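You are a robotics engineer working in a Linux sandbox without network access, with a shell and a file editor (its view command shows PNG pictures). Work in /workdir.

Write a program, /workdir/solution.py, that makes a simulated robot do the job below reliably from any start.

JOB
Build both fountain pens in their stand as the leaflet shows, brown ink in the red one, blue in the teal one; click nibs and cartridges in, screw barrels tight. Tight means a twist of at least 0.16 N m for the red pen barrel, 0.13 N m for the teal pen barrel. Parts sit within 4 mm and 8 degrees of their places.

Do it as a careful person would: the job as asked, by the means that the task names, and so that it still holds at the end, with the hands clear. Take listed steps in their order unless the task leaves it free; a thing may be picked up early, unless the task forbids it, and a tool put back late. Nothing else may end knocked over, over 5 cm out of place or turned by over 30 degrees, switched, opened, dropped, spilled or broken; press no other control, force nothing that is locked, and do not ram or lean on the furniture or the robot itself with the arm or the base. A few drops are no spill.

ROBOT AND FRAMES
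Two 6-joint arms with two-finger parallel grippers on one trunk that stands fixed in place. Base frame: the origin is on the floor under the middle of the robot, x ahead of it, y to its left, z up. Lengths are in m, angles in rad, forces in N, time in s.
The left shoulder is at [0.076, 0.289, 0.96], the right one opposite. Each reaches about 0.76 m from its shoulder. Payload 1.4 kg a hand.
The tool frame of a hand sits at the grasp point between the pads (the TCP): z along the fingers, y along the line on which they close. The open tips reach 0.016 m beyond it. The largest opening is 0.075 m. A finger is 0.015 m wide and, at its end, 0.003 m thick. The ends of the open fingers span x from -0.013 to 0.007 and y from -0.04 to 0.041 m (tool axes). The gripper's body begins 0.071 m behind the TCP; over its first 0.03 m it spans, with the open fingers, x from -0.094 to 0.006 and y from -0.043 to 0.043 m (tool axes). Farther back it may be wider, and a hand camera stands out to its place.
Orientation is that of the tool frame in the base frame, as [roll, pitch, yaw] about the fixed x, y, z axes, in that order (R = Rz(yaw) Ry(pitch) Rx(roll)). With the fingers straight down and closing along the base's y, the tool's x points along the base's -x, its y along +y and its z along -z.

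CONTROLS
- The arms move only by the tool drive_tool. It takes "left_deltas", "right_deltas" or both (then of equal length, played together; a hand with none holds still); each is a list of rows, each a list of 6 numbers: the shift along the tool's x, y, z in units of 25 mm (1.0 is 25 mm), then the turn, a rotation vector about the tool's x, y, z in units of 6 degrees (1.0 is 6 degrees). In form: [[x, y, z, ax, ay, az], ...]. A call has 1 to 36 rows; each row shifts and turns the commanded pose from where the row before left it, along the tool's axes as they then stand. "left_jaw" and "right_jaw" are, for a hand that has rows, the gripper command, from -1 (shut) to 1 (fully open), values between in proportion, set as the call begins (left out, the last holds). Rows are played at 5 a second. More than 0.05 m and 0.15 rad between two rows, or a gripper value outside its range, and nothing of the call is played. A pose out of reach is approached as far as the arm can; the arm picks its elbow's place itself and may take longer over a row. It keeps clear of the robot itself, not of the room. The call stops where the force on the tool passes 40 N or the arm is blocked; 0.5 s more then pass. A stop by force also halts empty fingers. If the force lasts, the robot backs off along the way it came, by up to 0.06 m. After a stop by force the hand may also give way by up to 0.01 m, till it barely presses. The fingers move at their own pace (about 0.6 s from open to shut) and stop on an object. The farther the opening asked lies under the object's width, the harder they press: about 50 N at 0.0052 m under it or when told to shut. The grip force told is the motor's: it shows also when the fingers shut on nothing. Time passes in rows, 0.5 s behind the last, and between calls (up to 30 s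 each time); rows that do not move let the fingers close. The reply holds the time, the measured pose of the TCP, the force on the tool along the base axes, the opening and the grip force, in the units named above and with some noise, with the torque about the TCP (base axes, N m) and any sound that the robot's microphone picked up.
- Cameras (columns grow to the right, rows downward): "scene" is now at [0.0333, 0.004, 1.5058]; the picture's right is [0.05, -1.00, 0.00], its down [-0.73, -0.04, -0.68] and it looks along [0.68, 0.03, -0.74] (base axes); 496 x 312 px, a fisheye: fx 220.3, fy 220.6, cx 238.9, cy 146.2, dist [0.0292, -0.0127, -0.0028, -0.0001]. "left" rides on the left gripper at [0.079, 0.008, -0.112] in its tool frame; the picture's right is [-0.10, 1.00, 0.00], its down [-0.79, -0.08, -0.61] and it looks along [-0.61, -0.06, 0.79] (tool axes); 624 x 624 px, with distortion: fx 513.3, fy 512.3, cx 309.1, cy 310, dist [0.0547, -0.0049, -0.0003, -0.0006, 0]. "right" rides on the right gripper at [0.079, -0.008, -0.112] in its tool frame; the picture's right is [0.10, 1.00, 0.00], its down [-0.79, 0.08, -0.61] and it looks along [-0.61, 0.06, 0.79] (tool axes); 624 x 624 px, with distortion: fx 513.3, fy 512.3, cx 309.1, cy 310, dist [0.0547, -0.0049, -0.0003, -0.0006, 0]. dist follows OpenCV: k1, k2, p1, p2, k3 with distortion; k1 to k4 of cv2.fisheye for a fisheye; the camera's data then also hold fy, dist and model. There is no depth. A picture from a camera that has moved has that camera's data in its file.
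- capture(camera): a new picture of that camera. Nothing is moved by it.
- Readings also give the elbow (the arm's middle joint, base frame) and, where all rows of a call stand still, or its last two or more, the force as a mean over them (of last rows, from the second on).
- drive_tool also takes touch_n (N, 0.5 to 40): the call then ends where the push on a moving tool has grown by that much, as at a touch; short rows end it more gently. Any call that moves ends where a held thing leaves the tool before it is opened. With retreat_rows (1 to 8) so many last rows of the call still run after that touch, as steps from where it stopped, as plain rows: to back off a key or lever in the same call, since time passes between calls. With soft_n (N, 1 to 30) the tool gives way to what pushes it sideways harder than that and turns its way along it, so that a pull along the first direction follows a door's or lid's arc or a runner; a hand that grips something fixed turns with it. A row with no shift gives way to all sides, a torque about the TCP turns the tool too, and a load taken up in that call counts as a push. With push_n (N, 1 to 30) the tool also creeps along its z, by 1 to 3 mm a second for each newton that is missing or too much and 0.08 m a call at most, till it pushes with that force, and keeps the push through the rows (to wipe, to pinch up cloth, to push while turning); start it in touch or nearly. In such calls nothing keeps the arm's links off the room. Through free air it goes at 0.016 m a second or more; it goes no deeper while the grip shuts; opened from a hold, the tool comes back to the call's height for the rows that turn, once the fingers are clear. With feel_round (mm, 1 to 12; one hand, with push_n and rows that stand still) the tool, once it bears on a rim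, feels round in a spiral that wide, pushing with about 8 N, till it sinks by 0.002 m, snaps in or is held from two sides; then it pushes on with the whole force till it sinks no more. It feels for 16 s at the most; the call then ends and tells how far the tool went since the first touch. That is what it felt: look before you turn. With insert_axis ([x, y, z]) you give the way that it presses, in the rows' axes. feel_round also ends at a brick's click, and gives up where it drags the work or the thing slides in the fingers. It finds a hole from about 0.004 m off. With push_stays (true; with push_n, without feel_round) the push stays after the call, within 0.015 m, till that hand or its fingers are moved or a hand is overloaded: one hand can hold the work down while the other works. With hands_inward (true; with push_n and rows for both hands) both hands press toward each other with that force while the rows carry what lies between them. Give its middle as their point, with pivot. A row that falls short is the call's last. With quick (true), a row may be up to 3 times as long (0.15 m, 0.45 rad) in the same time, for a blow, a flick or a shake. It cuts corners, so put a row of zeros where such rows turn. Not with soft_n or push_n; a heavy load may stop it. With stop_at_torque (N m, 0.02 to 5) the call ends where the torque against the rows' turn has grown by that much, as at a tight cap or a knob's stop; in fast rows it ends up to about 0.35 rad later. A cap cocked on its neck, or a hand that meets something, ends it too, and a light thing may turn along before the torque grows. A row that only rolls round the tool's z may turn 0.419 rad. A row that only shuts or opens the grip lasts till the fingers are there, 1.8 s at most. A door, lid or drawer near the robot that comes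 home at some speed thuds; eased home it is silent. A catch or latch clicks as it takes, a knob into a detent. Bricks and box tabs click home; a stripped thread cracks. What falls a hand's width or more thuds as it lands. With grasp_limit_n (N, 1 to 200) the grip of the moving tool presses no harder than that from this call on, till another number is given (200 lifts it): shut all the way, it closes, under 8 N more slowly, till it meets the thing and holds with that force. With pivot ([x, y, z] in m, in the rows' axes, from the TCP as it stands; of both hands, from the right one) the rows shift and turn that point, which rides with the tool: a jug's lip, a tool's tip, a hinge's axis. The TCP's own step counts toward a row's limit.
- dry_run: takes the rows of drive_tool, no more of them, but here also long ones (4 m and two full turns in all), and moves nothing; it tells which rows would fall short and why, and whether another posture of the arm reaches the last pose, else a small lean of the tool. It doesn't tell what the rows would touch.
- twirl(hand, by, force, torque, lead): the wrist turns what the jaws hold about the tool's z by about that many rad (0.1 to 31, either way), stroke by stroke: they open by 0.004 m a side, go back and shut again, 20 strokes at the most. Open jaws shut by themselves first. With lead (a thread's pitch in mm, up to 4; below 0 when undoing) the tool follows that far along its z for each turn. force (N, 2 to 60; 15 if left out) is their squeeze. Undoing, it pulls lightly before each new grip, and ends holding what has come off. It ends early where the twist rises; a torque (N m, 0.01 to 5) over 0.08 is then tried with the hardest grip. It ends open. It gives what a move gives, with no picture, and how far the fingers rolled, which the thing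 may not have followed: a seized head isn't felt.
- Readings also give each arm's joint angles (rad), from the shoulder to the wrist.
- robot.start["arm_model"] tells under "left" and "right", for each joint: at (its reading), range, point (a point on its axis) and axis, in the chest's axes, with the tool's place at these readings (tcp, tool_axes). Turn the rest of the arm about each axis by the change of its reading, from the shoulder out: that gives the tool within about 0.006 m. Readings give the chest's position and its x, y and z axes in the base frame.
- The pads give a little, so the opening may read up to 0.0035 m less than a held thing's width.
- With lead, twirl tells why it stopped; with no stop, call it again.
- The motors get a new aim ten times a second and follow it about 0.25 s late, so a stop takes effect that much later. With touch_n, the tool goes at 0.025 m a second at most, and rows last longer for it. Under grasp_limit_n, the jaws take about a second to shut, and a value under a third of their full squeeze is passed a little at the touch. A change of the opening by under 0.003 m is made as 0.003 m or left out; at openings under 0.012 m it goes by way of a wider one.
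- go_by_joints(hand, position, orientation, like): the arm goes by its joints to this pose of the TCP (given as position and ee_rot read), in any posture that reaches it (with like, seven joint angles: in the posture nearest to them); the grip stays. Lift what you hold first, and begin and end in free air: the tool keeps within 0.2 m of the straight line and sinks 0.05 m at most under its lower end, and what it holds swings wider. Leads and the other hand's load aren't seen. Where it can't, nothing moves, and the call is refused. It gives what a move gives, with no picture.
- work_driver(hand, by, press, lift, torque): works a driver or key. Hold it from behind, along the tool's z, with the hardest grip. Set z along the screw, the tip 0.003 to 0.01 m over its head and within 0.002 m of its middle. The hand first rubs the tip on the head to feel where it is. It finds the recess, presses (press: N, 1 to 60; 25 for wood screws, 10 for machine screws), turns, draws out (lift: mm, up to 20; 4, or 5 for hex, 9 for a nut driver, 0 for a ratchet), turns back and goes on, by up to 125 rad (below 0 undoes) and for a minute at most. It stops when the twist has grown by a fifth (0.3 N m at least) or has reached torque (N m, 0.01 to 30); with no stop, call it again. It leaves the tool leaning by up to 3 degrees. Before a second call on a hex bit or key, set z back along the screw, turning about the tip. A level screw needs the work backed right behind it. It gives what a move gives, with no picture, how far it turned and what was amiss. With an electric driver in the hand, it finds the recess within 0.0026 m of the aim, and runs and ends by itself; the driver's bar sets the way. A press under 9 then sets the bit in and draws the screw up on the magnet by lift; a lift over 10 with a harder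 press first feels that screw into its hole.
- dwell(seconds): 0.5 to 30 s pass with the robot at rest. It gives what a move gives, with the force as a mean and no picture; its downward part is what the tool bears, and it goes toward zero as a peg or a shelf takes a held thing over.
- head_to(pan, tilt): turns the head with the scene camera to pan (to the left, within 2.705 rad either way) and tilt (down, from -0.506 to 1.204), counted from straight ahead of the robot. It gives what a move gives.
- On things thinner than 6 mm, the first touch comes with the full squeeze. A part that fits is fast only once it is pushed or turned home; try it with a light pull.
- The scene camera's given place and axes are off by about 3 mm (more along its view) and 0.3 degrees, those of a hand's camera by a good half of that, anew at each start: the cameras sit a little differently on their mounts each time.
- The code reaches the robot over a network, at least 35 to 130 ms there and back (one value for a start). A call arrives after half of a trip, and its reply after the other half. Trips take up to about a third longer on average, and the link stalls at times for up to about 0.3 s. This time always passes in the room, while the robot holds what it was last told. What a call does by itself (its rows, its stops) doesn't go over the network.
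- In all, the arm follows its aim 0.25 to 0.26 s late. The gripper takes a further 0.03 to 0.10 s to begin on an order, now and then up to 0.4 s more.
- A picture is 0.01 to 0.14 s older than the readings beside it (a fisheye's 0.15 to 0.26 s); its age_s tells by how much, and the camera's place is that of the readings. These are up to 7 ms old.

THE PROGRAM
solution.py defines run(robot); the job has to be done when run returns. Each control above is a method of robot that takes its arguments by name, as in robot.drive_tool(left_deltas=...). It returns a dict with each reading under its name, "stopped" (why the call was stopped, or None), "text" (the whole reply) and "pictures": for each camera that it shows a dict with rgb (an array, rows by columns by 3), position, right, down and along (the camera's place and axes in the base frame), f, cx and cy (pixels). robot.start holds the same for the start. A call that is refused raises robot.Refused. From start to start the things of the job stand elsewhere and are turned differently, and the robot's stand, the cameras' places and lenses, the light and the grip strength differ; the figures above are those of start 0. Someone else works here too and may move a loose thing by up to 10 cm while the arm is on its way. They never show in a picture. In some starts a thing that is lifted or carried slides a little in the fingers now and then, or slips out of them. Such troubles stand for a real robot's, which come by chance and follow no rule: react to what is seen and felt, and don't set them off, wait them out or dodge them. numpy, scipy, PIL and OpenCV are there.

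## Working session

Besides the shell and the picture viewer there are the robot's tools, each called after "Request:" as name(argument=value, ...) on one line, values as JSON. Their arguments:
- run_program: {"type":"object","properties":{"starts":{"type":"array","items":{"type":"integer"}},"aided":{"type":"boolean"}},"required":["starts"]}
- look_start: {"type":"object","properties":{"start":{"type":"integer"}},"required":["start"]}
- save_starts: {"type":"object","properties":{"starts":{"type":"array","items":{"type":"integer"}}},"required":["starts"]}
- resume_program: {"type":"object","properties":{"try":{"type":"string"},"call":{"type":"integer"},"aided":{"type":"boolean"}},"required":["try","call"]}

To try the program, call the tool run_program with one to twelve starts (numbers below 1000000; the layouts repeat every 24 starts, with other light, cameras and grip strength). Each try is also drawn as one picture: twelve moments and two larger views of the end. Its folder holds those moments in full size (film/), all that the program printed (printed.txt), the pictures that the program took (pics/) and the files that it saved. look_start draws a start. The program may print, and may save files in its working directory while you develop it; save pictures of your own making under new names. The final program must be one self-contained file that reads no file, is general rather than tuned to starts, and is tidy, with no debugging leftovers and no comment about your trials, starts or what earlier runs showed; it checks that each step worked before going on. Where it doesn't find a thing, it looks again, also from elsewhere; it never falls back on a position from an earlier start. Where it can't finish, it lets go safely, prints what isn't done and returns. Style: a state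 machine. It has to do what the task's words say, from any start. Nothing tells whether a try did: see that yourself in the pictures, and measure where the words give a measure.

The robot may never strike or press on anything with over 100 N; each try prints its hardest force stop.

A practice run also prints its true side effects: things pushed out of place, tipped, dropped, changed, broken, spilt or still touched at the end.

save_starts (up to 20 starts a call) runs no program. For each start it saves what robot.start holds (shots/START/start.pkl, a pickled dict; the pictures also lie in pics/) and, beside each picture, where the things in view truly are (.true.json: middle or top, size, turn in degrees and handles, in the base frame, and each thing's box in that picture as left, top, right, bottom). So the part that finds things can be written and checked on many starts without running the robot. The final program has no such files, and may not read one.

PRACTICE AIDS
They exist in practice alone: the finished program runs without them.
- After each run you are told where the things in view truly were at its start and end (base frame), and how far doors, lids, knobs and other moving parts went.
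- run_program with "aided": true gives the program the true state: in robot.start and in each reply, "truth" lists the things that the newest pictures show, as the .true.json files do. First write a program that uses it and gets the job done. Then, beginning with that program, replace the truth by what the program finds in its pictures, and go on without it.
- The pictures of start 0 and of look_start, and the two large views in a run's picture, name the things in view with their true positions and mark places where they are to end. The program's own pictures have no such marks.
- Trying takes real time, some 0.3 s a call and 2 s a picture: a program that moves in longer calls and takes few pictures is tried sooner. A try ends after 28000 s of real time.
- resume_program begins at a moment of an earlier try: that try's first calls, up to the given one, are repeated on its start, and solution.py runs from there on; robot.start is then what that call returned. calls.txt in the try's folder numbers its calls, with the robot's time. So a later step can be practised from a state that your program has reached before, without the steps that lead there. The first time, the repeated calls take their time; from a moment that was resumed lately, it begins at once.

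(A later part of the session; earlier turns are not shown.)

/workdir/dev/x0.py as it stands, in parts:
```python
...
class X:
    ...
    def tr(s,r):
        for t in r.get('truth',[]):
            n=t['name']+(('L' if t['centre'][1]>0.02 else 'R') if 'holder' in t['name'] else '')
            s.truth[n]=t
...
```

```bash
cd /workdir; cat dev/src/e_rig.py dev/src/f_plan.py
```

```text
# ---------------------------------------------------------------------------------------------
# Driving the arms
# ---------------------------------------------------------------------------------------------

STIFFNESS = np.array([80.0, 80.0, 80.0, 10.0, 10.0, 10.0])
FRICTION_BAND = np.array([0.3, 1.5, 1.0, 1.05, 0.82, 0.8]) * DEG
JOINT_SCATTER = np.array([0.06, 0.1, 0.16, 0.3, 0.12, 0.2]) * DEG
TRUST = np.array([0.7, 0.7, 0.6, 0.3, 0.5, 0.3])
FULL_GAP = 0.075
REST_ROW = [0.0] * 6


class Servo:
    """One arm's commanded joints. A joint moves only once its aim leads it by enough to beat its
    friction; that lead is learnt for both ways."""

    def __init__(self, hand, q):
        self.hand, self.aim = hand, q.copy()
        self.forth, self.back = FRICTION_BAND.copy(), -FRICTION_BAND

    def lead(self, way):
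        return np.where(way > 0, self.forth, np.where(way < 0, self.back, (self.forth + self.back) / 2))

    def aims_along(self, q, path):
        """Aims that draw the joints from q through the path, and the way that each joint goes last."""
        lead, way, aims = self.aim - q, np.zeros(6), []
        for goal in path:
            moving = np.abs(goal - q) > 0.015 * DEG
            way = np.where(moving, np.sign(goal - q), way)
            wanted = np.where(moving, self.lead(way), lead)
            if not aims and np.abs(wanted - lead).max() > 0.3 * DEG:
                aims.append(q + lead + 0.9 * (wanted - lead))
            q, lead = np.where(moving, goal, q), wanted
            aims.append(q + lead)
        return aims, way

    def learn(self, before, after, way):
        lead = self.aim - after
        stuck = np.abs(after - before) < 0.03 * DEG
        change = np.where(way == 0, 0, lead + way * stuck * 0.04 * DEG - self.lead(way)) * np.where(stuck, 1, TRUST)
        shared = np.clip(norm(after - before) / (8 * DEG), 0, 1)
        self.forth = self.forth + change * np.where(way > 0, 1, shared)
        self.back = self.back + change * np.where(way < 0, 1, shared)
        width = np.clip(self.forth - self.back, 1.2 * FRICTION_BAND, 3.2 * FRICTION_BAND)
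        self.forth, self.back = (np.where(way < 0, self.back + width, self.forth),
                                 np.where(way < 0, self.back, self.forth - width))

    def rows(self, aims):
        """The rows of drive_tool that lead through these aims."""
        rows = []
        for aim in aims:
            aim = np.clip(aim, JOINT_LOW + 0.02, JOINT_HIGH - 0.01)
            start, end = forward(self.hand, self.aim), forward(self.hand, aim)
            count = int(max(norm(end.p - start.p) / 0.035, np.abs(aim - self.aim).sum() / 0.14)) + 1
            for share in np.arange(1, count + 1) / count:
                end = forward(self.hand, self.aim + share * (aim - self.aim))
                step = start.inv() @ end
                rows.append(np.r_[step.p / 0.025, vec_of(step.R) / (6 * DEG)].tolist())
                start = end
            self.aim = aim
        return rows


class Rig:
    """The robot, kept in step with the filter."""

    def __init__(self, robot):
        self.robot = robot
        start = robot.start
        pictures = {hand: start["pictures"].get(hand) or robot.capture(camera=hand)["pictures"][hand] for hand in HANDS}
        self.world = World({hand: self.read_pose(start, hand).inv() @ View(hand, pictures[hand]).given
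                            for hand in HANDS})
        self.reply = None
        self.take(start)
        self.servos = {hand: Servo(hand, self.joints(hand)) for hand in HANDS}

    @staticmethod
    def read_pose(reply, hand):
        return Pose(Rotation.from_euler("xyz", reply[hand + "_ee_rot"]).as_matrix(), reply[hand + "_position"])

    def joints(self, hand):
        return self.world.arms[hand].q

    def gap(self, hand):
        return self.world.arms[hand].gap

    def take(self, reply):
        self.reply = reply
        for hand in HANDS:
            self.take_joints(hand, np.delete(reply[hand + "_joint angles"], 2), self.read_pose(reply, hand))
            self.world.arms[hand].gap = reply[hand + "_finger_gap"]
        return reply

    def take_joints(self, hand, q, pose):
        """The joint angles are told coarsely; the tool's pose refines them."""
        tool = forward(hand, q)
        weight = np.array([6, 6, 6, 1, 1, 1])
        J = jacobian(hand, q, tool.p) * weight[:, None]
        left = np.r_[pose.p - tool.p, vec_of(pose.R @ tool.R.T)] * weight
        self.world.joints_read(hand, q + np.linalg.solve(J.T @ J + 0.1 * np.eye(6), J.T @ left))

    def picture(self, camera):
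        view = View(camera, self.robot.capture(camera=camera)["pictures"][camera])
        if camera in HANDS:
            self.take_joints(camera, self.joints(camera), view.given @ self.world.arms[camera].mount.inv())
        return view

    def send(self, hand, aims, rest=1, **options):
        """Plays the aims; False if the robot stopped them."""
        servo = self.servos[hand]
        rows = servo.rows(aims) + [REST_ROW] * rest
        for first in range(0, len(rows), 36):
            reply = self.take(self.robot.drive_tool(**{hand + "_deltas": rows[first:first + 36]}, **options))
            if reply["stopped"]:
                print(f"The {hand} arm was stopped: {reply['stopped']}")
                servo.aim = self.joints(hand) + servo.lead(np.zeros(6))
                return False
        return True

    def follow(self, hand, path, free=True, **options):
        """Draws the joint readings through the path; in free air the friction is learnt on the way."""
        servo, before = self.servos[hand], self.joints(hand)
        aims, way = servo.aims_along(before, path)
        done = self.send(hand, aims, **options)
        if done and free:
            servo.learn(before, self.joints(hand), way)
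        return done

    def line(self, hand, goal, step=0.008):
        """Joint readings along the straight way to a true tool pose, or None."""
        start = self.world.tool(hand)
        count = int(max(norm(goal.p - start.p), 0.1 * norm(vec_of(start.R.T @ goal.R))) / step) + 1
        path = [self.world.arms[hand].read_joints(start.toward(goal, (i + 1) / count)) for i in range(count)]
        return None if any(q is None for q in path) else path

    def miss(self, hand, goal, point):
        """The shift of a point in the tool's frame, and the turn, that are left to the goal."""
        tool = self.world.tool(hand)
        return goal @ point - tool @ point, vec_of(goal.R @ tool.R.T)

    def settle(self, hand, goal, point=(0, 0, 0), tolerance=MM, slack=(UP, 1.0), tries=6):
        """Brings a point of the tool to its place in the goal pose; along the direction in `slack` it may
        be that many times further off. Each joint that moves adds its own scatter, so as few move as will do."""
        direction, times = slack
        weight = np.diag([1, 1, 1, 0.04, 0.04, 0.04])
        weight[:3, :3] -= (1 - 1 / times) * np.outer(direction, direction)
        for attempt in range(tries + 1):
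            wanted = weight @ np.concatenate(self.miss(hand, goal, point))
            if norm(wanted) < tolerance * (1 + 0.08 * attempt) or attempt == tries:
                return norm(wanted) < 2.5 * tolerance
            q, arm = self.joints(hand), self.world.arms[hand]
            J = weight @ jacobian(hand, arm.true_joints(q), self.world.tool(hand) @ point)
            used = np.array(list(itertools.product((0, 1), repeat=6))[1:])
            normal = J.T @ J * used[:, None] * used[..., None] + 1e-6 * np.eye(6)
            steps = np.linalg.solve(normal, (J.T @ wanted * used)[..., None])[..., 0]
            cost = norm(steps @ J.T - wanted) ** 2 + used @ (norm(J.T) * JOINT_SCATTER) ** 2
            if not self.follow(hand, [q + steps[cost.argmin()]], rest=2):
                return False

    def wiggle(self, hand, goal, point, axis, force, radius, rounds=1):
        """Circles the tool round the goal pose while it bears on a point with a force along the axis."""
        arm, servo = self.world.arms[hand], self.servos[hand]
        across = unit(np.cross(axis, goal.R[:, 1]))
        angles = np.arange(8 * rounds + 1) * np.pi / 4
        offsets = [radius * (np.cos(a) * across + np.sin(a) * np.cross(axis, across)) for a in angles]
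        path = [arm.read_joints(goal.shifted(offset)) for offset in offsets + [np.zeros(3)]]
        if any(q is None for q in path):
            return False
        load = self.load_lead(hand, path[-1], point, force * axis)
        aims = servo.aims_along(self.joints(hand), path)[0]
        return self.send(hand, [aim + load for aim in aims[-len(path):]])

    def jaw(self, hand, gap, force=200):
        options = {hand + "_jaw": float(np.clip(2 * gap / FULL_GAP - 1, -1, 1)), "grasp_limit_n": force}
        self.send(hand, [], rest=6 if force < 200 else 3, **options)

    def travel(self, hand, goal, margin=0.02):
        """Goes round everything to a true tool pose, or to joint readings; False if there is no way."""
        q = self.world.arms[hand].read_joints(goal) if isinstance(goal, Pose) else goal
        route = None if q is None else plan_route(Room(self.world, hand), q, self.gap(hand), margin)
        return route is not None and self.follow(hand, route)

    def slide(self, hand, goal, **options):
        path = self.line(hand, goal)
        return path is not None and self.follow(hand, path, **options)

    def load_lead(self, hand, q, point, force, torque=(0, 0, 0)):
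        """How far the aims must lead for the tool to bear on a point of it with a force and a torque."""
        true = self.world.arms[hand].true_joints(q)
        return jacobian(hand, true, forward(hand, true) @ point).T @ np.r_[force, torque] / STIFFNESS
# ---------------------------------------------------------------------------------------------
# Keeping clear
# ---------------------------------------------------------------------------------------------

FINGER_WIRE = np.unique(np.vstack([piece.wire(0.02) for piece in FINGERS[1]]).round(5), axis=0)
BODY_WIRE = np.vstack([piece.wire(0.04) for piece in PALM + CAMERA_BODY])
HAND_BALLS = np.array([(0, 0, -5, 22), (-12, 0, -30, 35), (-15, 0, -68, 52), (-65, 0, -68, 52),
                       (-48, 0, -120, 44), (30, 0, -121, 22), (87, 0, -123, 32)]) * MM
LEVER_DOUBT = 0.035


def arm_balls(hand, q):
    """Balls around the forearm and the wrist."""
    _, points, axes = arm_chain(hand, q)
    forearm = np.linspace(points[2], points[3], 6)
    motor = points[4] + np.outer([0, 0.04, 0.07], SIDE[hand] * axes[4])
    return np.vstack([forearm, motor]), np.r_[np.full(6, 0.045), np.full(3, 0.036)]


class Room:
    """What one hand has to keep clear of. Its fingers and its load may touch the things in `touching`."""

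    def __init__(self, world, hand, touching=(), without_other_arm=False, on_table=False):
        self.world, self.hand, self.on_table = world, hand, on_table
        carried = [thing for part in world.things if part.parent == hand for thing in world.family(part)]
        self.load = [(thing.shape, world.tool(hand).inv() @ world.pose(thing)) for thing in carried]
        self.solids = [(thing.shape, world.pose(thing), thing in touching)
                       for thing in world.things if thing not in carried]
        self.solids += [(shape, pose, False) for shape, pose in world.scenery]
        balls = [(pose @ shape.balls()[0], shape.balls()[1], np.full(len(shape.balls()[1]), touch))
                 for shape, pose, touch in self.solids]
        self.other = (np.zeros((0, 3)), np.zeros(0))
        if not without_other_arm:
            other = world.arms[OTHER[hand]]
            centres, radii = arm_balls(other.hand, other.true_joints(other.q))
            self.other = (np.vstack([centres, world.tool(other.hand) @ HAND_BALLS[:, :3]]),
                          np.r_[radii, HAND_BALLS[:, 3]] + 0.008)
        balls.append((*self.other, np.zeros(len(self.other[1]), bool)))
        self.centres, self.radii, self.touch = (np.concatenate(column) for column in zip(*balls))

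    def clearance(self, tools, gap, load=None, most=0.06):
        """The least room around the hand at each pose, less an allowance far from the fingertips."""
        R, p = np.array([tool.R for tool in tools]), np.array([tool.p for tool in tools])
        fingers = FINGER_WIRE + [0, gap / 2, 0]
        own = np.vstack([fingers, fingers * [1, -1, 1], BODY_WIRE])
        points = own @ R.transpose(0, 2, 1) + p[:, None]
        if self.on_table:
            points[:, own[:, 2] > -0.02, 2] = np.maximum(points[:, own[:, 2] > -0.02, 2], TABLE + 0.018)
        room = self.outside(points, LEVER_DOUBT * norm(own), False)

        middle = p + R @ [0, 0, -0.09]
        near = norm(self.centres - np.clip(self.centres, middle.min(0), middle.max(0))) < 0.15 + most + self.radii
        if near.any():
            local = (self.centres[near] - p[:, None]) @ R
            size = self.radii[near] + LEVER_DOUBT * norm(local)
            for piece in PALM + CAMERA_BODY:
                room = np.minimum(room, (piece.distance(local) - size).min(1))
            local[..., 1] = np.abs(local[..., 1]) - gap / 2
            for piece in FINGERS[1]:
                room = np.minimum(room, (piece.distance(local) - size + self.touch[near]).min(1))

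        for shape, pose in self.load if load is None else load:
            centres = (pose @ shape.balls()[0]) @ R.transpose(0, 2, 1) + p[:, None]
            room = np.minimum(room, self.outside(centres, shape.balls()[1], True))
        return np.minimum(room, most)

    def outside(self, points, radii, is_load):
        """For each set of balls, how far it is from the table, the big things and, for a load, the parts."""
        room = points[..., 2] - TABLE + (is_load and self.on_table)
        for shape, pose, touch in self.solids:
            if not touch if is_load else isinstance(shape, Convex):
                room = np.minimum(room, shape.distance(pose.inv() @ points))
        return (room - radii).min(1)

    def arm_clearance(self, q):
        """The room around the forearm and the wrist, for true joint angles."""
        centres, radii = arm_balls(self.hand, q)
        room = self.outside(centres[None], radii, False)[0]
        if len(self.other[1]):
            room = min(room, (norm(centres[:, None] - self.other[0]) - radii[:, None] - self.other[1]).min())
        return room

    def path_clearance(self, path, gap):
        """The room at each of these joint readings."""
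        true = [self.world.arms[self.hand].true_joints(q) for q in path]
        return np.minimum(self.clearance([forward(self.hand, q) for q in true], gap),
                          [self.arm_clearance(q) for q in true])


def joint_line(start, end, step=0.05):
    count = int(np.abs((end - start) * [1, 1, 1, 0.6, 0.6, 0.4]).sum() / step) + 1
    return list(np.linspace(start, end, count + 1)[1:])


def plan_route(room, goal, gap, margin=0.02):
    """Joint readings that lead to the goal readings with room to spare, or None."""
    world, hand = room.world, room.hand
    start = world.arms[hand].q
    ends = [forward(hand, start), forward(hand, goal)]
    end_room = room.path_clearance([start, goal], gap)

    def free(a, b):
        path = joint_line(a, b, 0.035)
        tools = [forward(hand, q) for q in path]
        allowed = margin
        for end, given in zip(ends, end_room):
            away = np.array([norm(tool.p - end.p) + 0.1 * norm(vec_of(tool.R.T @ end.R)) for tool in tools])
            allowed = np.minimum(allowed, given - MM + 0.15 * away)
        return (room.path_clearance(path, gap) >= allowed).all()

    def raised(end, height):
        return inverse(hand, end.shifted(height * UP + 0.4 * height * unit(arm_base(hand) - end.p) * [1, 1, 0]))

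    def detours():
        yield []
        for height in (0.03, 0.06, 0.1, 0.15):
            a, b = (raised(end, height) for end in ends)
            yield from ([a], [b], [a, b])
        for _ in range(60):
            a, b = (inverse(hand, end.shifted(world.random.uniform([-0.08, -0.08, 0], [0.03, 0.08, 0.15])))
                    for end in ends)
            yield [a, b]
            yield [a, parked(hand), b]

    for vias in detours():
        corners = [start] + vias + [goal]
        legs = list(zip(corners, corners[1:]))
        if all(joint_margin(q) > 0.03 for q in vias) and all(free(a, b) for a, b in legs):
            return [q for a, b in legs for q in joint_line(a, b, 0.09)]
    return None


def parked(hand):
    return inverse(hand, Pose(tool_axes(0, 10 * DEG), [0.27, 0.42 * SIDE[hand], 1.0]))


def rate_poses(room, options, gap, load=None, need=3 * MM):
    """Scores lists of true tool poses by their worst joint margin and room: 0 is just fit, 1 is ample."""
    arm = room.world.arms[room.hand]
    scores = np.full(len(options), -np.inf)
    for i, tools in enumerate(options):
        if all(joint_margin(inverse(room.hand, tool)) > 0 for tool in tools):
            scores[i] = (min(joint_margin(arm.read_joints(tool)) for tool in tools) - 0.07) / 0.16
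    fit = np.flatnonzero(scores > 0)
    if len(fit):
        clear = room.clearance([tool for i in fit for tool in options[i]], gap, load, most=0.03)
        scores[fit] = np.minimum(scores[fit], (clear.reshape(len(fit), -1).min(1) - need) / (10 * MM))
    for i in np.flatnonzero(scores > 0):
        scores[i] = min(scores[i], room.arm_clearance(inverse(room.hand, options[i][0])) / 0.02)
    return np.where(scores > 0, np.minimum(scores, 1) + 0.05 * np.minimum(scores, 2), -np.inf)


def viewpoints(world, hand, targets, merit, distances=(0.2, 0.25, 0.32), margin=0.02):
    """Tool poses from which the hand's camera sees the target points, the best first.
    `merit` rates the camera's line of sight."""
    middle = np.mean(targets, axis=0)
    mount = world.arms[hand].mount
    sight = mount.R @ unit([0, -0.22, 1])
    tools, scores = [], []
    for heading, tilt, distance in itertools.product(range(-135, 136, 15), (-10, 5, 20, 35, 48), distances):
        R = tool_axes(heading * DEG, tilt * DEG)
        tools.append(Pose(R, middle - R @ (mount.p + distance * sight)))
        scores.append(merit(R @ sight) - 4 * distance)
    scores = scores + 0.5 * rate_poses(Room(world, hand), [[tool] for tool in tools], FULL_GAP, need=margin)
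    solids = world.solids(hand, without=hand)
    for i in np.argsort(-scores)[:40]:
        eye = tools[i] @ mount.p
        depth = cast_all(solids, eye, unit(targets - eye))[0]
        scores[i] += 10 - 3 * np.mean(depth < norm(targets - eye) - 0.02)
    return [tools[i] for i in np.argsort(-scores)[:40] if np.isfinite(scores[i])]
```

```bash
cd /workdir; cat dev/src/g_find.py dev/src/h_grips.py dev/x0.py dev/x1.py dev/x2.py dev/log.py dev/bx.sh; cat runs/010_start21/printed.txt; cat runs/010_start21/calls.txt | tail -50
```

```text
# ---------------------------------------------------------------------------------------------
# Finding things
# ---------------------------------------------------------------------------------------------


def lying_pose(point, height, direction):
    """A part that lies level with this height of its axis at the point; its own x points down."""
    axis = np.array([np.cos(direction), np.sin(direction), 0])
    return Pose(np.array([-UP, np.cross(axis, -UP), axis]).T, point - height * axis)


def likeness(view, eye, shape, poses):
    """For each pose, how much more the part's colours show on it than beside it."""
    z = np.linspace(4 * MM, shape.length - 2 * MM, 14)
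    radius, colours = shape.radius_at(z), shape.colour_at(z)
    axes = np.array([pose.axis for pose in poses])[:, None]
    on = np.array([pose.p for pose in poses])[:, None] + z[:, None] * axes
    across = unit(np.cross(on - eye.p, axes))
    pixel = norm(on - eye.p)[..., None] / view.focal[0]
    beside = across * (radius[:, None] + np.maximum(3 * MM, 1.6 * pixel))

    def shown(points):
        uv = view.pixels(eye.inv() @ points)
        dark = (colours == BLACK) | (colours == HIDDEN)
        return view.shows(np.where(dark, BLACK, colours), uv) + dark * view.shows(np.full(len(z), GREY), uv)

    return (shown(on) - (shown(on + beside) + shown(on - beside)) / 2).mean(1)


def spot_lying(world, view, part):
    """The likeliest pose of a part that lies on the table or on a block, and its likeness."""
    eye, shape = world.eye(view), part.shape
    mask = (view.likely[part.colour] > 0.4).astype(np.uint8)
    count, _, stats, middles = cv2.connectedComponentsWithStats(mask)
    solids = [(solid, pose) for solid, pose in world.solids(view.camera) if solid is not shape]
    z = np.linspace(0, shape.length, 63)
    height = z[shape.colour_at(z) == part.colour].mean()
    best = (0.0, None)
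    for i in 1 + np.argsort(-stats[1:, cv2.CC_STAT_AREA])[:25]:
        ray = eye.R @ view.rays(middles[i])[0]
        depth, colour, index = (a[0] for a in cast_all(solids, eye.p, ray[None]))
        if ray[2] > -0.1 or colour == part.colour or colour == HIDDEN:
            continue
        levels = [TABLE] + ([TABLE + solids[index][0].height] if index >= 0 and colour in (WOOD, GREY) else [])
        for level in levels:
            distance = (level + shape.radius - eye.p[2]) / ray[2]
            area = stats[i, cv2.CC_STAT_AREA] * (distance / view.focal[0]) ** 2
            if distance > min(depth + 0.02, 1.3) or not 0.08 < area / shape.area_of(part.colour) < 4:
                continue
            poses = [lying_pose(eye.p + distance * ray, height + shift, direction)
                     for direction in np.arange(0, 360, 5) * DEG for shift in np.array([-6, -3, 0, 3, 6]) * MM]
            scores = likeness(view, eye, shape, poses)
            if scores.max() > best[0]:
                best = (scores.max(), poses[scores.argmax()])
    return best
# ---------------------------------------------------------------------------------------------
# Grips
# ---------------------------------------------------------------------------------------------

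FINGERTIP = mirrored([(7, 0, 10), (7, 2, 10), (-4, 0, 10), (-4, 2, 10)], 1)


def is_lying(pose):
    return abs(pose.axis[2]) < 0.5


def trued(pose):
    """The same round part with its x down if it lies, or ahead if it stands."""
    across = unit(np.cross(pose.axis, -UP if is_lying(pose) else EX))
    return Pose(np.array([np.cross(across, pose.axis), across, pose.axis]).T, pose.p)


class Grip:
    """The fingers on a part: `tilt` is the angle between them and its axis, `spin` their way round it,
    and the axis passes between the pads at this height of the part, `pad` beyond the TCP."""

    def __init__(self, hand, tilt, spin, height, pad=0.0):
        self.hand, self.tilt, self.spin, self.height, self.pad = hand, tilt, spin, height, pad

    def tool(self, part_pose, back=0.0):
        on_part = Pose(tool_axes(self.spin, self.tilt), self.height * UP) @ Pose(p=-(self.pad + back) * UP)
        return trued(part_pose) @ on_part

    def spun(self, spin):
        return Grip(self.hand, self.tilt, spin, self.height, self.pad)

    def part_in_tool(self):
        return self.tool(Pose()).inv()


def lying_grip(hand, tilt, lean, height, radius):
    """A grip whose shut fingertips end just over the table, or None if they would hardly pass the axis."""
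    grip = Grip(hand, tilt, lean + (np.pi if tilt < 0 else 0), height)
    tool = grip.tool(lying_pose(np.zeros(3), 0, 0))
    tips = FINGERTIP + [0, radius, 0]
    lowest = (tool @ np.vstack([tips, tips * [1, -1, 1]]))[:, 2].min()
    grip.pad = max(2 * MM, (lowest + radius - 0.7 * MM) / tool.axis[2])
    return grip if grip.pad < 9.2 * MM - 0.3 * radius else None
import pickle,time
np.set_printoptions(precision=3,suppress=True,linewidth=170)
INK_SEAT=0.046
class X:
    def __init__(s,robot):
        s.robot=robot; s.rig=Rig(robot); s.w=s.rig.world; s.n=0; s.P={}; s.truth={}; s.dump=[]
        s.tr(robot.start)
    def tr(s,r):
        for t in r.get('truth',[]):
            n=t['name']+(('L' if t['centre'][1]>0.02 else 'R') if 'holder' in t['name'] else '')
            s.truth[n]=t
    def setup(s,home=()):
        rig,w=s.rig,s.w
        for h in HANDS: rig.travel(h,parked(h))
        rig.take(s.robot.head_to(pan=0,tilt=1.0)); s.scene=rig.picture('scene'); s.tr(s.robot.L[-1][2])
        def pose(n,extra=0): t=s.truth[n]; return Pose(rot_z((t['yaw']+extra)*DEG),t['centre'][:2]+[TABLE])
        s.stand=Thing('stand',STAND); w.put(s.stand,None,pose('pen stand',180),[0,0,0.3*DEG],[.3*MM,.3*MM,0])
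        w.scenery.append((LEAFLET,pose('pen leaflet',90)))
        for c,ink,n in((RED,BLUE,'L'),(TEAL,BROWN,'R')):
            ho=Thing('holder'+n,HOLDER); w.put(ho,None,pose('pen part holder'+n),[0,0,0.3*DEG],[.3*MM,.3*MM,0]); s.P[ho.name]=ho
            for k,col,sh,x,z in(('ink',ink,cartridge_shape(ink),-25,34),('cap',c,cap_shape(c),25,24),('barrel',c,barrel_shape(c),75,46)):
                t=s.P[k,col]=Thing(k+str(col),sh,col); w.put(t,ho,Pose(p=[x*MM,0,z*MM]),[.5*DEG,.5*DEG,0],[.4*MM,.4*MM,.3*MM],pivot=0.01)
            s.P['nib',c]=Thing('nib%d'%c,nib_shape(c),c)
        for k,c in home:
            pen={BROWN:RED,BLUE:TEAL}.get(c,c)
            par,p={'cap':(s.stand,[SOCKET_X[pen],0,8*MM]),'nib':(s.P['cap',pen],[0,0,21*MM]),'ink':(s.P['nib',pen],[0,0,INK_SEAT]),'barrel':(s.P['nib',pen],[0,0,56*MM])}[k]
            w.put(s.P[k,c],par,Pose(p=p),[.5*DEG,.5*DEG,0],[.3*MM,.3*MM,(.3 if k=='cap' else 2)*MM],pivot=0.02)
        for c in(RED,TEAL):
            n=s.P['nib',c]
            if n.local is None:
                sc,p=spot_lying(w,s.scene,n); print('nib',c,sc,p.along(.031),bearing(p.axis)/DEG)
                w.put(n,None,p,np.array([1,1,10])*DEG,np.array([5,5,.3])*MM,.031)
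    def spot(s,part):
        w=s.w; w.forget(part); sc,p=spot_lying(w,s.view,part)
        ok=p is not None and w.adopt(s.view,part,p,np.array([1.5,1.5,10])*DEG,np.array([10,10,.3])*MM)
        print('spot',sc,ok,part.share,ok and (part.local.along(.031),bearing(part.local.axis)/DEG))
    def lying_options(s,part,height,tilts,pose=None):
        w=s.w; pose=pose or w.pose(part); out=[]
        for h in HANDS:
            G=[g for t in tilts for l in(0,10,-10,20,-20) for g in[lying_grip(h,t*DEG,l*DEG,height,part.shape.radius)] if g]
            sc=rate_poses(Room(w,h,[part],True,True),[[g.tool(pose),g.tool(pose,0.04)] for g in G],2*part.shape.radius+12*MM,[])
            out+=[(a-abs(np.sin(g.spin))*0.8,g) for a,g in zip(sc,G) if a>0]
        out.sort(key=lambda o:-o[0]); print([(round(a,2),g.hand,round(g.tilt/DEG),round(g.spin/DEG),round(g.pad/MM,1)) for a,g in out[:12]])
        return [g for a,g in out]
    def take(s,part,g,gap,lying=False,force=200,grab=True):
        rig,w=s.rig,s.w; h=g.hand
        at=lambda b=0:g.tool(w.pose(part),b)
        rig.jaw(h,gap+10*MM)
        print(rig.travel(h,at(0.07))); s.say(h,'far',at(0.07)); s.look(h,'far')
        if lying: s.spot(part)
        rig.jaw(h,gap)
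        rig.slide(h,at(0.025)); s.look(h,'near'); s.say(h,'near',at(0.025))
        print(rig.settle(h,at(0.025),tolerance=1.5*MM,slack=(at().axis,3)))
        rig.slide(h,at(0.004 if lying else 0)); s.look(h,'at'); s.say(h,'at',at())
        print(rig.settle(h,at(0.004 if lying else 0),tolerance=1.2*MM)); s.say(h,'at',at())
        if lying: rig.slide(h,at(-0.003),free=False); s.say(h,'touch',at()); s.look(h,'touch')
        rig.jaw(h,0,force); s.say(h,'shut',at())
        if grab:
            w.hand_over(part,h,g.height); w.doubt(part,np.array([3,3,3])*DEG,np.array([1,3,1.5])*MM)
            for k in (-0.01,0.01): w.constrain(part,g.height+k,EY,0,0.2*MM)
    def lift(s,part,g,lift):
        rig,w=s.rig,s.w; h=g.hand; goal=w.tool(h).shifted(lift*UP)
        rig.slide(h,goal,free=False); s.say(h,'lift',goal)
        w.doubt(part,np.array([0.1,2,0.1])*DEG,np.array([1,0.1,1])*MM)
        s.look(h,'held'); print('in hand',part.local.along(g.height)/MM,part.local.axis,np.degrees(np.arctan2(-part.local.axis[0],-part.local.axis[2])))
    def standing_grip(s,part,height,tilts,hands=HANDS,pad=0):
        w=s.w; pose=w.pose(part); out=[]
        for h in hands:
            G=[Grip(h,t*DEG,a*DEG,height,pad) for t in tilts for a in range(-180,180,10)]
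            sc=rate_poses(Room(w,h,w.family(part)+[part.parent],True),[[g.tool(pose),g.tool(pose,0.025),g.tool(pose,0.05)] for g in G],2*part.shape.radius+16*MM,[])
            out+=[(a+0.1*np.cos(g.spin-bearing(pose.p-arm_base(h)))-0.01*tilts.index(round(g.tilt/DEG)),g) for a,g in zip(sc,G) if a>0]
        a,g=max(out,key=lambda o:o[0]); print('grip',a,g.hand,g.tilt/DEG,g.spin/DEG); return g
    def let_go(s,part,h,base,gap=0.034):
        rig,w=s.rig,s.w
        rig.jaw(h,gap); s.say(h,'open')
        if part.parent==h: w.hand_over(part,base,0.02)
        w.doubt(part,2*DEG,np.array([1,1,3])*MM)
        rig.slide(h,w.tool(h)@Pose(p=[0,0,-0.05]))
    def look(s,h,tag=''):
        w=s.w; v=s.rig.picture(h); s.tr(s.robot.L[-1][2]); T0=w.tool(h); seen=w.observe(v); T1=w.tool(h); s.n+=1
        print(' look',s.n,h,tag,'d',((T1.p-T0.p)/MM).round(1),(vec_of(T1.R@T0.R.T)/DEG).round(2),' '.join('%s:%.2f'%(k.name,k.share) for k in seen))
        im=np.clip(v.image[:,:,::-1],0,255).astype(np.uint8).copy(); e=w.edges(v,w.things)
        if len(e):
            sh,f=v.find_edges(e,2.0)
            for u,d,k in zip(e.uv,sh,f): cv2.circle(im,tuple(np.round(u*8).astype(int)),6,(0,255,0) if k and abs(d)<1.3 else (255,0,255),-1,cv2.LINE_AA,3)
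        im=im[::-1,::-1].copy(); cv2.putText(im,'%d %s'%(s.n,tag),(5,25),0,0.8,(0,255,255),2); cv2.imwrite('o%03d.jpg'%s.n,im)
        s.dump.append((s.n,h,tag,w.eye(v).R,w.eye(v).p,[(k.name,w.pose(k).R,w.pose(k).p) for k in w.things],{a:(w.tool(a).R,w.tool(a).p) for a in HANDS}))
        pickle.dump(s.dump,open('dump.pkl','wb'))
        s.view=v
        return seen
    def say(s,h,tag,goal=None,point=(0,0,0)):
        r=s.rig.reply; s.tr(r); m=''
        if goal is not None:
            a,b=s.rig.miss(h,goal,point); m='miss %s %s'%((a/MM).round(1),(b/DEG).round(1))
        snd={k:v for k,v in r.items() if not any(k.startswith(p) for p in('left','right','chest','head','t','pictures','stopped','arm_model'))}
        print(tag,'call',len([1 for l in s.robot.L if l[0] not in('note','start')]),m,'F',r[h+'_ft_force'],r[h+'_torque'],'gap',r[h+'_finger_gap'],r[h+'_grasp_force'],snd or '')
    def best(s,h,poses_of,gap,touching=(),load=None,need=3*MM,spins=range(-180,180,10)):
        sc=rate_poses(Room(s.w,h,touching,without_other_arm=True),[poses_of(a*DEG) for a in spins],gap,load,need)
        out=np.array([np.cos(bearing(poses_of(a*DEG)[0].R[:,0]*-1)-bearing(poses_of(0)[0].p-arm_base(h))) for a in spins])
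        i=np.argmax(sc+0.1*out); print('best spin',spins[i],sc[i]); return spins[i]*DEG
    def pick(s,h,part,height,tilt,lift,force=200):
        rig,w=s.rig,s.w; d=2*part.shape.radius; gap=d+18*MM
        def at(spin): return w.pose(part)@Pose(tool_axes(spin,tilt),height*UP)
        def back(T,k): return T@Pose(p=[0,0,-k])
        spin=s.best(h,lambda a:[at(a),back(at(a),0.02),back(at(a),0.05),at(a).shifted(lift*UP)],gap,[part])
        rig.jaw(h,gap)
        print(rig.travel(h,back(at(spin),0.07))); s.say(h,'far',back(at(spin),0.07)); s.look(h,'far')
        rig.slide(h,back(at(spin),0.028)); s.say(h,'near',back(at(spin),0.028)); s.look(h,'near')
        print(rig.settle(h,back(at(spin),0.028),tolerance=1.5*MM)); s.say(h,'near',back(at(spin),0.028))
        rig.slide(h,at(spin)); s.say(h,'at',at(spin)); s.look(h,'at')
        print(rig.settle(h,at(spin))); s.say(h,'at',at(spin))
        rig.jaw(h,0,force); s.say(h,'shut',at(spin))
        start=at(spin)
        w.hand_over(part,h,height); w.doubt(part,np.array([3,2,2])*DEG,np.array([1,3,1])*MM)
        for k in (-0.01,0.01): w.constrain(part,height+k,EY,0,0.2*MM)
        goal=start.shifted(lift*UP)
        for i in range(4):
            rig.slide(h,start.shifted(lift*UP*(i+1)/4),free=False); s.say(h,'lift',start.shifted(lift*UP*(i+1)/4))
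        w.doubt(part,np.array([0.1,1,0.1])*DEG,np.array([1,0.1,1])*MM)
        s.look(h,'held'); print('in hand',part.local.along(height)/MM,part.local.axis,np.degrees(np.arctan2(-part.local.axis[0],-part.local.axis[2])))
    def tool_for(s,h,part,target,heading):
        ax=part.local.axis; R=rot_between(rot_z(0)@tool_axes(heading,np.arctan2(-ax[0],-ax[2]))@ax,target.axis)@tool_axes(heading,np.arctan2(-ax[0],-ax[2]))
        return Pose(R,target.p-R@part.local.p)
    def align(s,h,part,seat,entry,touching,low=0):
        rig,w=s.rig,s.w; o=OTHER[h]
        def at(hd,up): return s.tool_for(h,part,seat().shifted(up*UP),hd)
        hd=s.best(h,lambda a:[at(a,low),at(a,entry+0.02)],rig.gap(h)+8*MM,touching)
        print(rig.travel(h,at(hd,entry+0.02))); s.say(h,'over',at(hd,entry+0.02)); s.look(h,'over')
        tip=seat().along(entry); own=unit((tip-w.tool(h)@w.arms[h].mount.p)*[1,1,0])
        V=viewpoints(w,o,np.array([tip,tip+0.02*UP,tip+0.04*UP]),lambda r:1.5*norm(np.cross(r,unit(np.cross(own,UP))*0+own))*(1-0.5*r[2]**2)-2*max(0,0.3+r[2]))
        rig.jaw(o,FULL_GAP)
        for v in V[:5]:
            if rig.travel(o,v): break
        s.look(o,'side')
        for up in(0.008,0.003):
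            rig.slide(h,at(hd,entry+up)); s.say(h,'slid',at(hd,entry+up),part.local.p); s.look(h,'al'); s.look(o,'al')
            print(rig.settle(h,at(hd,entry+up),part.local.p,0.7*MM,(UP,4))); s.say(h,'settled',at(hd,entry+up),part.local.p)
        print('in hand',part.local.along(0.047)/MM,part.local.axis,np.sqrt(np.diag(w.spread(part,s.stand,tip)))/MM)
        return lambda up:at(hd,up)
    def press(s,h,goal,point,forces,name):
        rig=s.rig; sv=rig.servos[h]; arm=s.w.arms[h]
        q=arm.read_joints(goal); way=np.sign(q-arm.read_joints(goal.shifted(0.005*UP)))
        for F in forces:
            rig.send(h,[q+sv.lead(way)*(F>0)+rig.load_lead(h,q,point,-F*UP)],rest=2); s.say(h,'press %g'%F,goal,point); s.tell(name)
    def tell(s,*names):
        for n in names:
            t=s.truth.get(n); print('    ',n,t and (t['centre'],t['yaw'],t['tilt'],{k:v for k,v in t.items() if k not in('name','centre','size','yaw','tilt','foot_top_z','box')} or ''))
    def peek(s,*names):
        s.tr(s.robot.capture(camera='scene')); s.tell(*names)
def main(robot):
    x=X(robot); x.setup(); rig,w=x.rig,x.w
    for h,c,name in(('left',RED,'red desk pen cap'),('right',TEAL,'teal desk pen cap')):
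        cap=x.P['cap',c]
        x.pick(h,cap,47*MM,30*DEG,0.04)
        at=x.align(h,cap,lambda:w.pose(x.stand)@Pose(p=[SOCKET_X[c],0,10*MM]),22*MM,[x.stand])
        for up in(19,16,12,8,4,0,-4):
            rig.slide(h,at(up*MM),free=False); x.say(h,'down %d'%up,at(up*MM),cap.local.p)
        x.look(OTHER[h],'in'); print(x.truth[name])
        goal=at(0); x.press(h,goal,cap.local.p,(3,6,10,15,20,25),name); x.look(OTHER[h],'pressed'); x.press(h,goal,cap.local.p,(12,0),name)
        rig.jaw(h,0.034); x.say(h,'open',goal)
        w.hand_over(cap,x.stand,0.01); w.doubt(cap,2*DEG,2*MM)
        rig.slide(h,w.tool(h)@Pose(p=[0,0,-0.05])); x.look(h,'after'); x.look(OTHER[h],'after'); print(cap.local.p/MM,cap.local.axis,x.truth[name])
        for a in HANDS: rig.travel(a,parked(a))
def main(robot):
    x=X(robot); x.setup([('cap',RED),('cap',TEAL)]); rig,w=x.rig,x.w
    for c,name in((TEAL,'teal nib section'),(RED,'red nib section')):
        nib,cap=x.P['nib',c],x.P['cap',c]
        G=x.lying_options(nib,46*MM,(60,65,70,-50,-55,-60,-65,-70))
        if not G: continue
        g=G[0]; h=g.hand
        x.take(nib,g,0.028,True); x.lift(nib,g,0.05)
        at=x.align(h,nib,lambda:w.pose(cap)@Pose(p=[0,0,21*MM]),39*MM,[cap,x.stand],low=10*MM)
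        for up in(32,22,14,10):
            rig.slide(h,at(up*MM),free=False); x.say(h,'down %d'%up,at(up*MM),nib.local.p)
        x.look(OTHER[h],'in'); x.tell(name)
        x.let_go(nib,h,cap,0.028); w.put(nib,cap,Pose(p=[0,0,24*MM]),[2*DEG,2*DEG,0],[.5*MM,.5*MM,3*MM],0.04)
        x.look(h,'after'); x.look(OTHER[h],'after'); print(nib.local.p/MM,nib.local.axis); x.tell(name)
        for a in HANDS: rig.travel(a,parked(a))
        g=x.standing_grip(nib,54*MM,(25,15,35)); h=g.hand
        x.take(nib,g,0.032,grab=False)
        goal=g.tool(w.pose(cap)@Pose(p=[0,0,21*MM]))
        x.press(h,goal,np.zeros(3),(3,6,9,12,15,18,21,24,27,30,15,0),name); x.look(h,'pressed'); x.tell(name)
        x.let_go(nib,h,cap); x.look(h,'after'); print(nib.local.p/MM,nib.local.axis); x.tell(name)
        rig.travel(h,parked(h))
class Log:
    def __init__(s,robot):
        s._r=robot; s.start=robot.start; s.Refused=robot.Refused; s.L=[('start',{},s._strip(robot.start))]
    def _strip(s,r):
        d=dict(r); d['pictures']={c:{k:v for k,v in p.items() if k!='rgb'} for c,p in r.get('pictures',{}).items()}; return d
    def __getattr__(s,n):
        f=getattr(s._r,n)
        def g(**k):
            r=f(**k); s.L.append((n,k,s._strip(r))); return r
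        return g
    def note(s,*a): s.L.append(('note',a,{}))
    def save(s): pickle.dump(s.L,open('log.pkl','wb'))
def run(robot):
    robot=Log(robot)
    try: main(robot)
    finally: robot.save()
#!/bin/bash
cd /workdir/dev; ./mk.sh; cat lib.py x0.py "$@" log.py > ../solution.py; python3 -m py_compile ../solution.py; rm -rf ../__pycache__
Traceback (most recent call last):
  File "solution.py", line 1594, in run
    try: main(robot)
         ~~~~^^^^^^^
  File "solution.py", line 1560, in main
    x=X(robot); x.setup([('cap',RED),('cap',TEAL)]); rig,w=x.rig,x.w
                ~~~~~~~^^^^^^^^^^^^^^^^^^^^^^^^^^^^
  File "solution.py", line 1427, in setup
    w.scenery.append((LEAFLET,pose('pen leaflet',90)))
                              ~~~~^^^^^^^^^^^^^^^^^^
  File "solution.py", line 1425, in pose
    def pose(n,extra=0): t=s.truth[n]; return Pose(rot_z((t['yaw']+extra)*DEG),t['centre'][:2]+[TABLE])
                           ~~~~~~~^^^
KeyError: 'pen leaflet'
116 162.9 s drive_tool
117 164.0 s drive_tool
118 164.1 s capture
119 164.3 s capture
120 165.7 s drive_tool
121 166.9 s drive_tool
122 167.8 s drive_tool
123 169.0 s drive_tool
124 170.1 s drive_tool
125 171.3 s drive_tool
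126 172.4 s drive_tool
127 172.5 s capture
128 172.8 s capture
129 173.9 s drive_tool
130 175.1 s drive_tool
131 176.4 s drive_tool
132 177.6 s drive_tool
133 178.7 s drive_tool
134 179.9 s drive_tool
135 181.0 s drive_tool
136 182.2 s drive_tool
137 183.3 s drive_tool
138 184.5 s drive_tool
139 185.6 s drive_tool
140 187.0 s drive_tool
141 188.1 s drive_tool
142 189.3 s drive_tool
143 189.3 s capture
144 190.6 s drive_tool
145 191.8 s drive_tool
146 192.9 s drive_tool
147 194.1 s drive_tool
148 195.2 s drive_tool
149 196.4 s drive_tool
150 196.4 s capture
151 198.0 s drive_tool
152 199.5 s drive_tool
153 200.9 s drive_tool
154 203.2 s drive_tool
155 203.3 s capture
156 203.5 s capture
157 211.5 s drive_tool
158 212.2 s drive_tool
159 218.6 s drive_tool
160 218.6 s capture
161 218.7 s capture
162 220.0 s drive_tool
163 221.1 s drive_tool
164 222.1 s head_to
165 222.2 s capture
```

View /workdir/runs/010_start21/film.png

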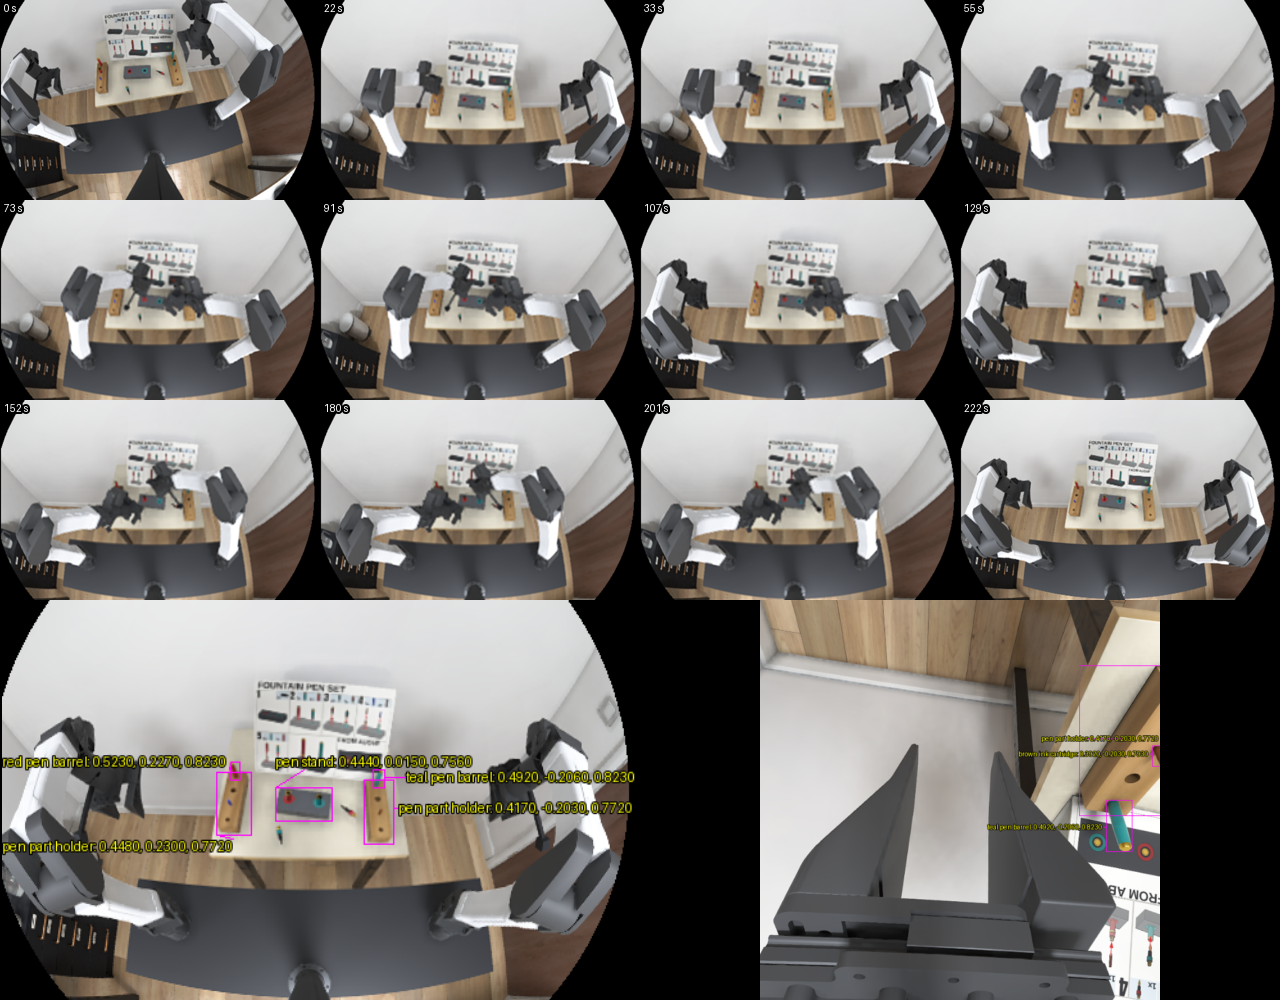

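```bash
cd /workdir/dev; python3 - <<'E'
s=open('x0.py').read()
s=s.replace("s.tr(robot.start)\n    def tr","s.truth['pen leaflet']={'centre':[0.647,-0.041,0.87],'yaw':-96,'tilt':0}\n        s.tr(robot.start)\n    def tr")
open('x0.py','w').write(s)
E
./bx.sh x2.py
```

```text
(no output)
```

Request:
resume_program(try="009_start21", call=159, aided=true)

```text
start 21: the program ran to its end; ended at 378 s after 99 calls; force stops 1, the hardest at 41 N; side effects: none; picture: runs/011_start21/film.png
truly, at the start (base frame, m): pen stand middle [0.444, 0.015, 0.756], turned -98.0 degrees; teal desk pen cap middle [0.442, -0.204, 0.794], turned -2.0 degrees; red nib section middle [0.424, -0.118, 0.748], turned 139.0 degrees; brown ink cartridge middle [0.392, -0.203, 0.793], turned -2.0 degrees; red pen barrel middle [0.523, 0.227, 0.823], turned -2.0 degrees; blue ink cartridge middle [0.423, 0.231, 0.793], turned -2.0 degrees; teal pen barrel middle [0.492, -0.206, 0.823], turned -2.0 degrees; pen part holder middle [0.417, -0.203, 0.772], turned -2.0 degrees; pen part holder middle [0.448, 0.23, 0.772], turned -2.0 degrees; pen leaflet middle [0.647, -0.041, 0.873], turned -96.0 degrees
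truly, at the end (base frame, m): pen stand middle [0.444, 0.015, 0.756], turned -98.0 degrees; red desk pen cap middle [0.45, 0.059, 0.778], turned -16.0 degrees; teal desk pen cap middle [0.438, -0.03, 0.778], turned 21.0 degrees; red nib section middle [0.45, 0.059, 0.801], turned 168.0 degrees; red pen barrel middle [0.523, 0.227, 0.823], turned -2.0 degrees; teal pen barrel middle [0.492, -0.206, 0.823], turned -2.0 degrees; pen part holder middle [0.448, 0.23, 0.772], turned -2.0 degrees; pen part holder middle [0.417, -0.203, 0.772], turned -2.0 degrees
9.9 {'stops so far': '1, the hardest at 41 N'}
     red nib section ([0.453, 0.059, 0.801], 164.0, 3, '')
press 12 call 86 miss [2.8 2.1 3.7] [-0.  -0.8 -0.1] F [-1.8, 1.1, 15.3] [0.08, 0.01, -0.03] gap 0.0148 50.2 {'stops so far': '1, the hardest at 41 N'}
     red nib section ([0.452, 0.059, 0.801], 164.0, 3, '')
press 15 call 87 miss [3.5 2.4 4.2] [ 0.1 -1.  -0. ] F [1.4, -0.7, 17.6] [0.12, 0.06, 0.04] gap 0.0148 50.2 {'stops so far': '1, the hardest at 41 N'}
     red nib section ([0.452, 0.059, 0.801], 164.0, 3, '')
press 18 call 88 miss [4.8 2.9 5. ] [ 0.1 -1.2  0.1] F [0.8, -0.2, 20.9] [0.08, -0.02, -0.01] gap 0.0148 49.7 {'stops so far': '1, the hardest at 41 N'}
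     red nib section ([0.452, 0.058, 0.801], 164.0, 3, '')
press 21 call 89 miss [7.2 1.5 7.4] [-0.1 -1.7  0.2] F [-0.6, -0.3, 23.9] [0.03, -0.02, -0.01] gap 0.0148 50.2 {'stops so far': '1, the hardest at 41 N'}
     red nib section ([0.452, 0.058, 0.801], 164.0, 3, '')
press 24 call 90 miss [ 9.1  1.3 10.2] [-0.4 -2.1  0.3] F [-1.4, 1.7, 25.9] [-0.04, -0.04, -0.02] gap 0.0148 50.1 {'stops so far': '1, the hardest at 41 N'}
     red nib section ([0.451, 0.058, 0.801], 164.0, 3, '')
press 27 call 91 miss [10.2  1.5 12.9] [-0.5 -2.4  0.3] F [2.0, -1.2, 26.8] [0.0, 0.1, -0.02] gap 0.0148 50.0 {'stops so far': '1, the hardest at 41 N'}
     red nib section ([0.451, 0.058, 0.801], 164.0, 3, '')
press 30 call 92 miss [11.   1.4 13.5] [-0.5 -2.6  0.3] F [1.1, -0.1, 29.5] [0.0, 0.04, 0.01] gap 0.0148 50.6 {'stops so far': '1, the hardest at 41 N'}
     red nib section ([0.451, 0.058, 0.801], 164.0, 3, '')
press 15 call 93 miss [4.3 3.4 4.3] [ 0.2 -1.   0.1] F [-0.7, 1.0, 18.6] [0.08, 0.02, -0.05] gap 0.0148 49.8 {'stops so far': '1, the hardest at 41 N'}
     red nib section ([0.452, 0.058, 0.801], 164.0, 3, '')
press 0 call 94 miss [ 2.4  4.1 -0. ] [ 0.4 -0.4  0.2] F [0.4, 1.5, 0.1] [0.04, -0.1, 0.02] gap 0.0148 49.8 {'stops so far': '1, the hardest at 41 N'}
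     red nib section ([0.452, 0.058, 0.801], 164.0, 3, '')
 look 18 left pressed d [ 0.3  1.9 -2.1] [0.27 0.03 0.33] stand:0.94 cap1:0.85 nib0:0.40 cap0:0.62
     red nib section ([0.452, 0.058, 0.801], 164.0, 3, '')
open call 96  F [1.1, -0.3, -0.9] [0.07, -0.07, 0.03] gap 0.0338 0.0 {'stops so far': '1, the hardest at 41 N'}
 look 19 left after d [-1.  -0.5 -1.9] [-0.    0.21 -0.28] stand:0.96 nib0:0.77 cap1:0.92 barrel1:1.00 cap0:1.00
[ 0.884  2.645 20.132] [-0.03  -0.064  0.998]
     red nib section ([0.45, 0.059, 0.801], 168.0, 0, '')
```

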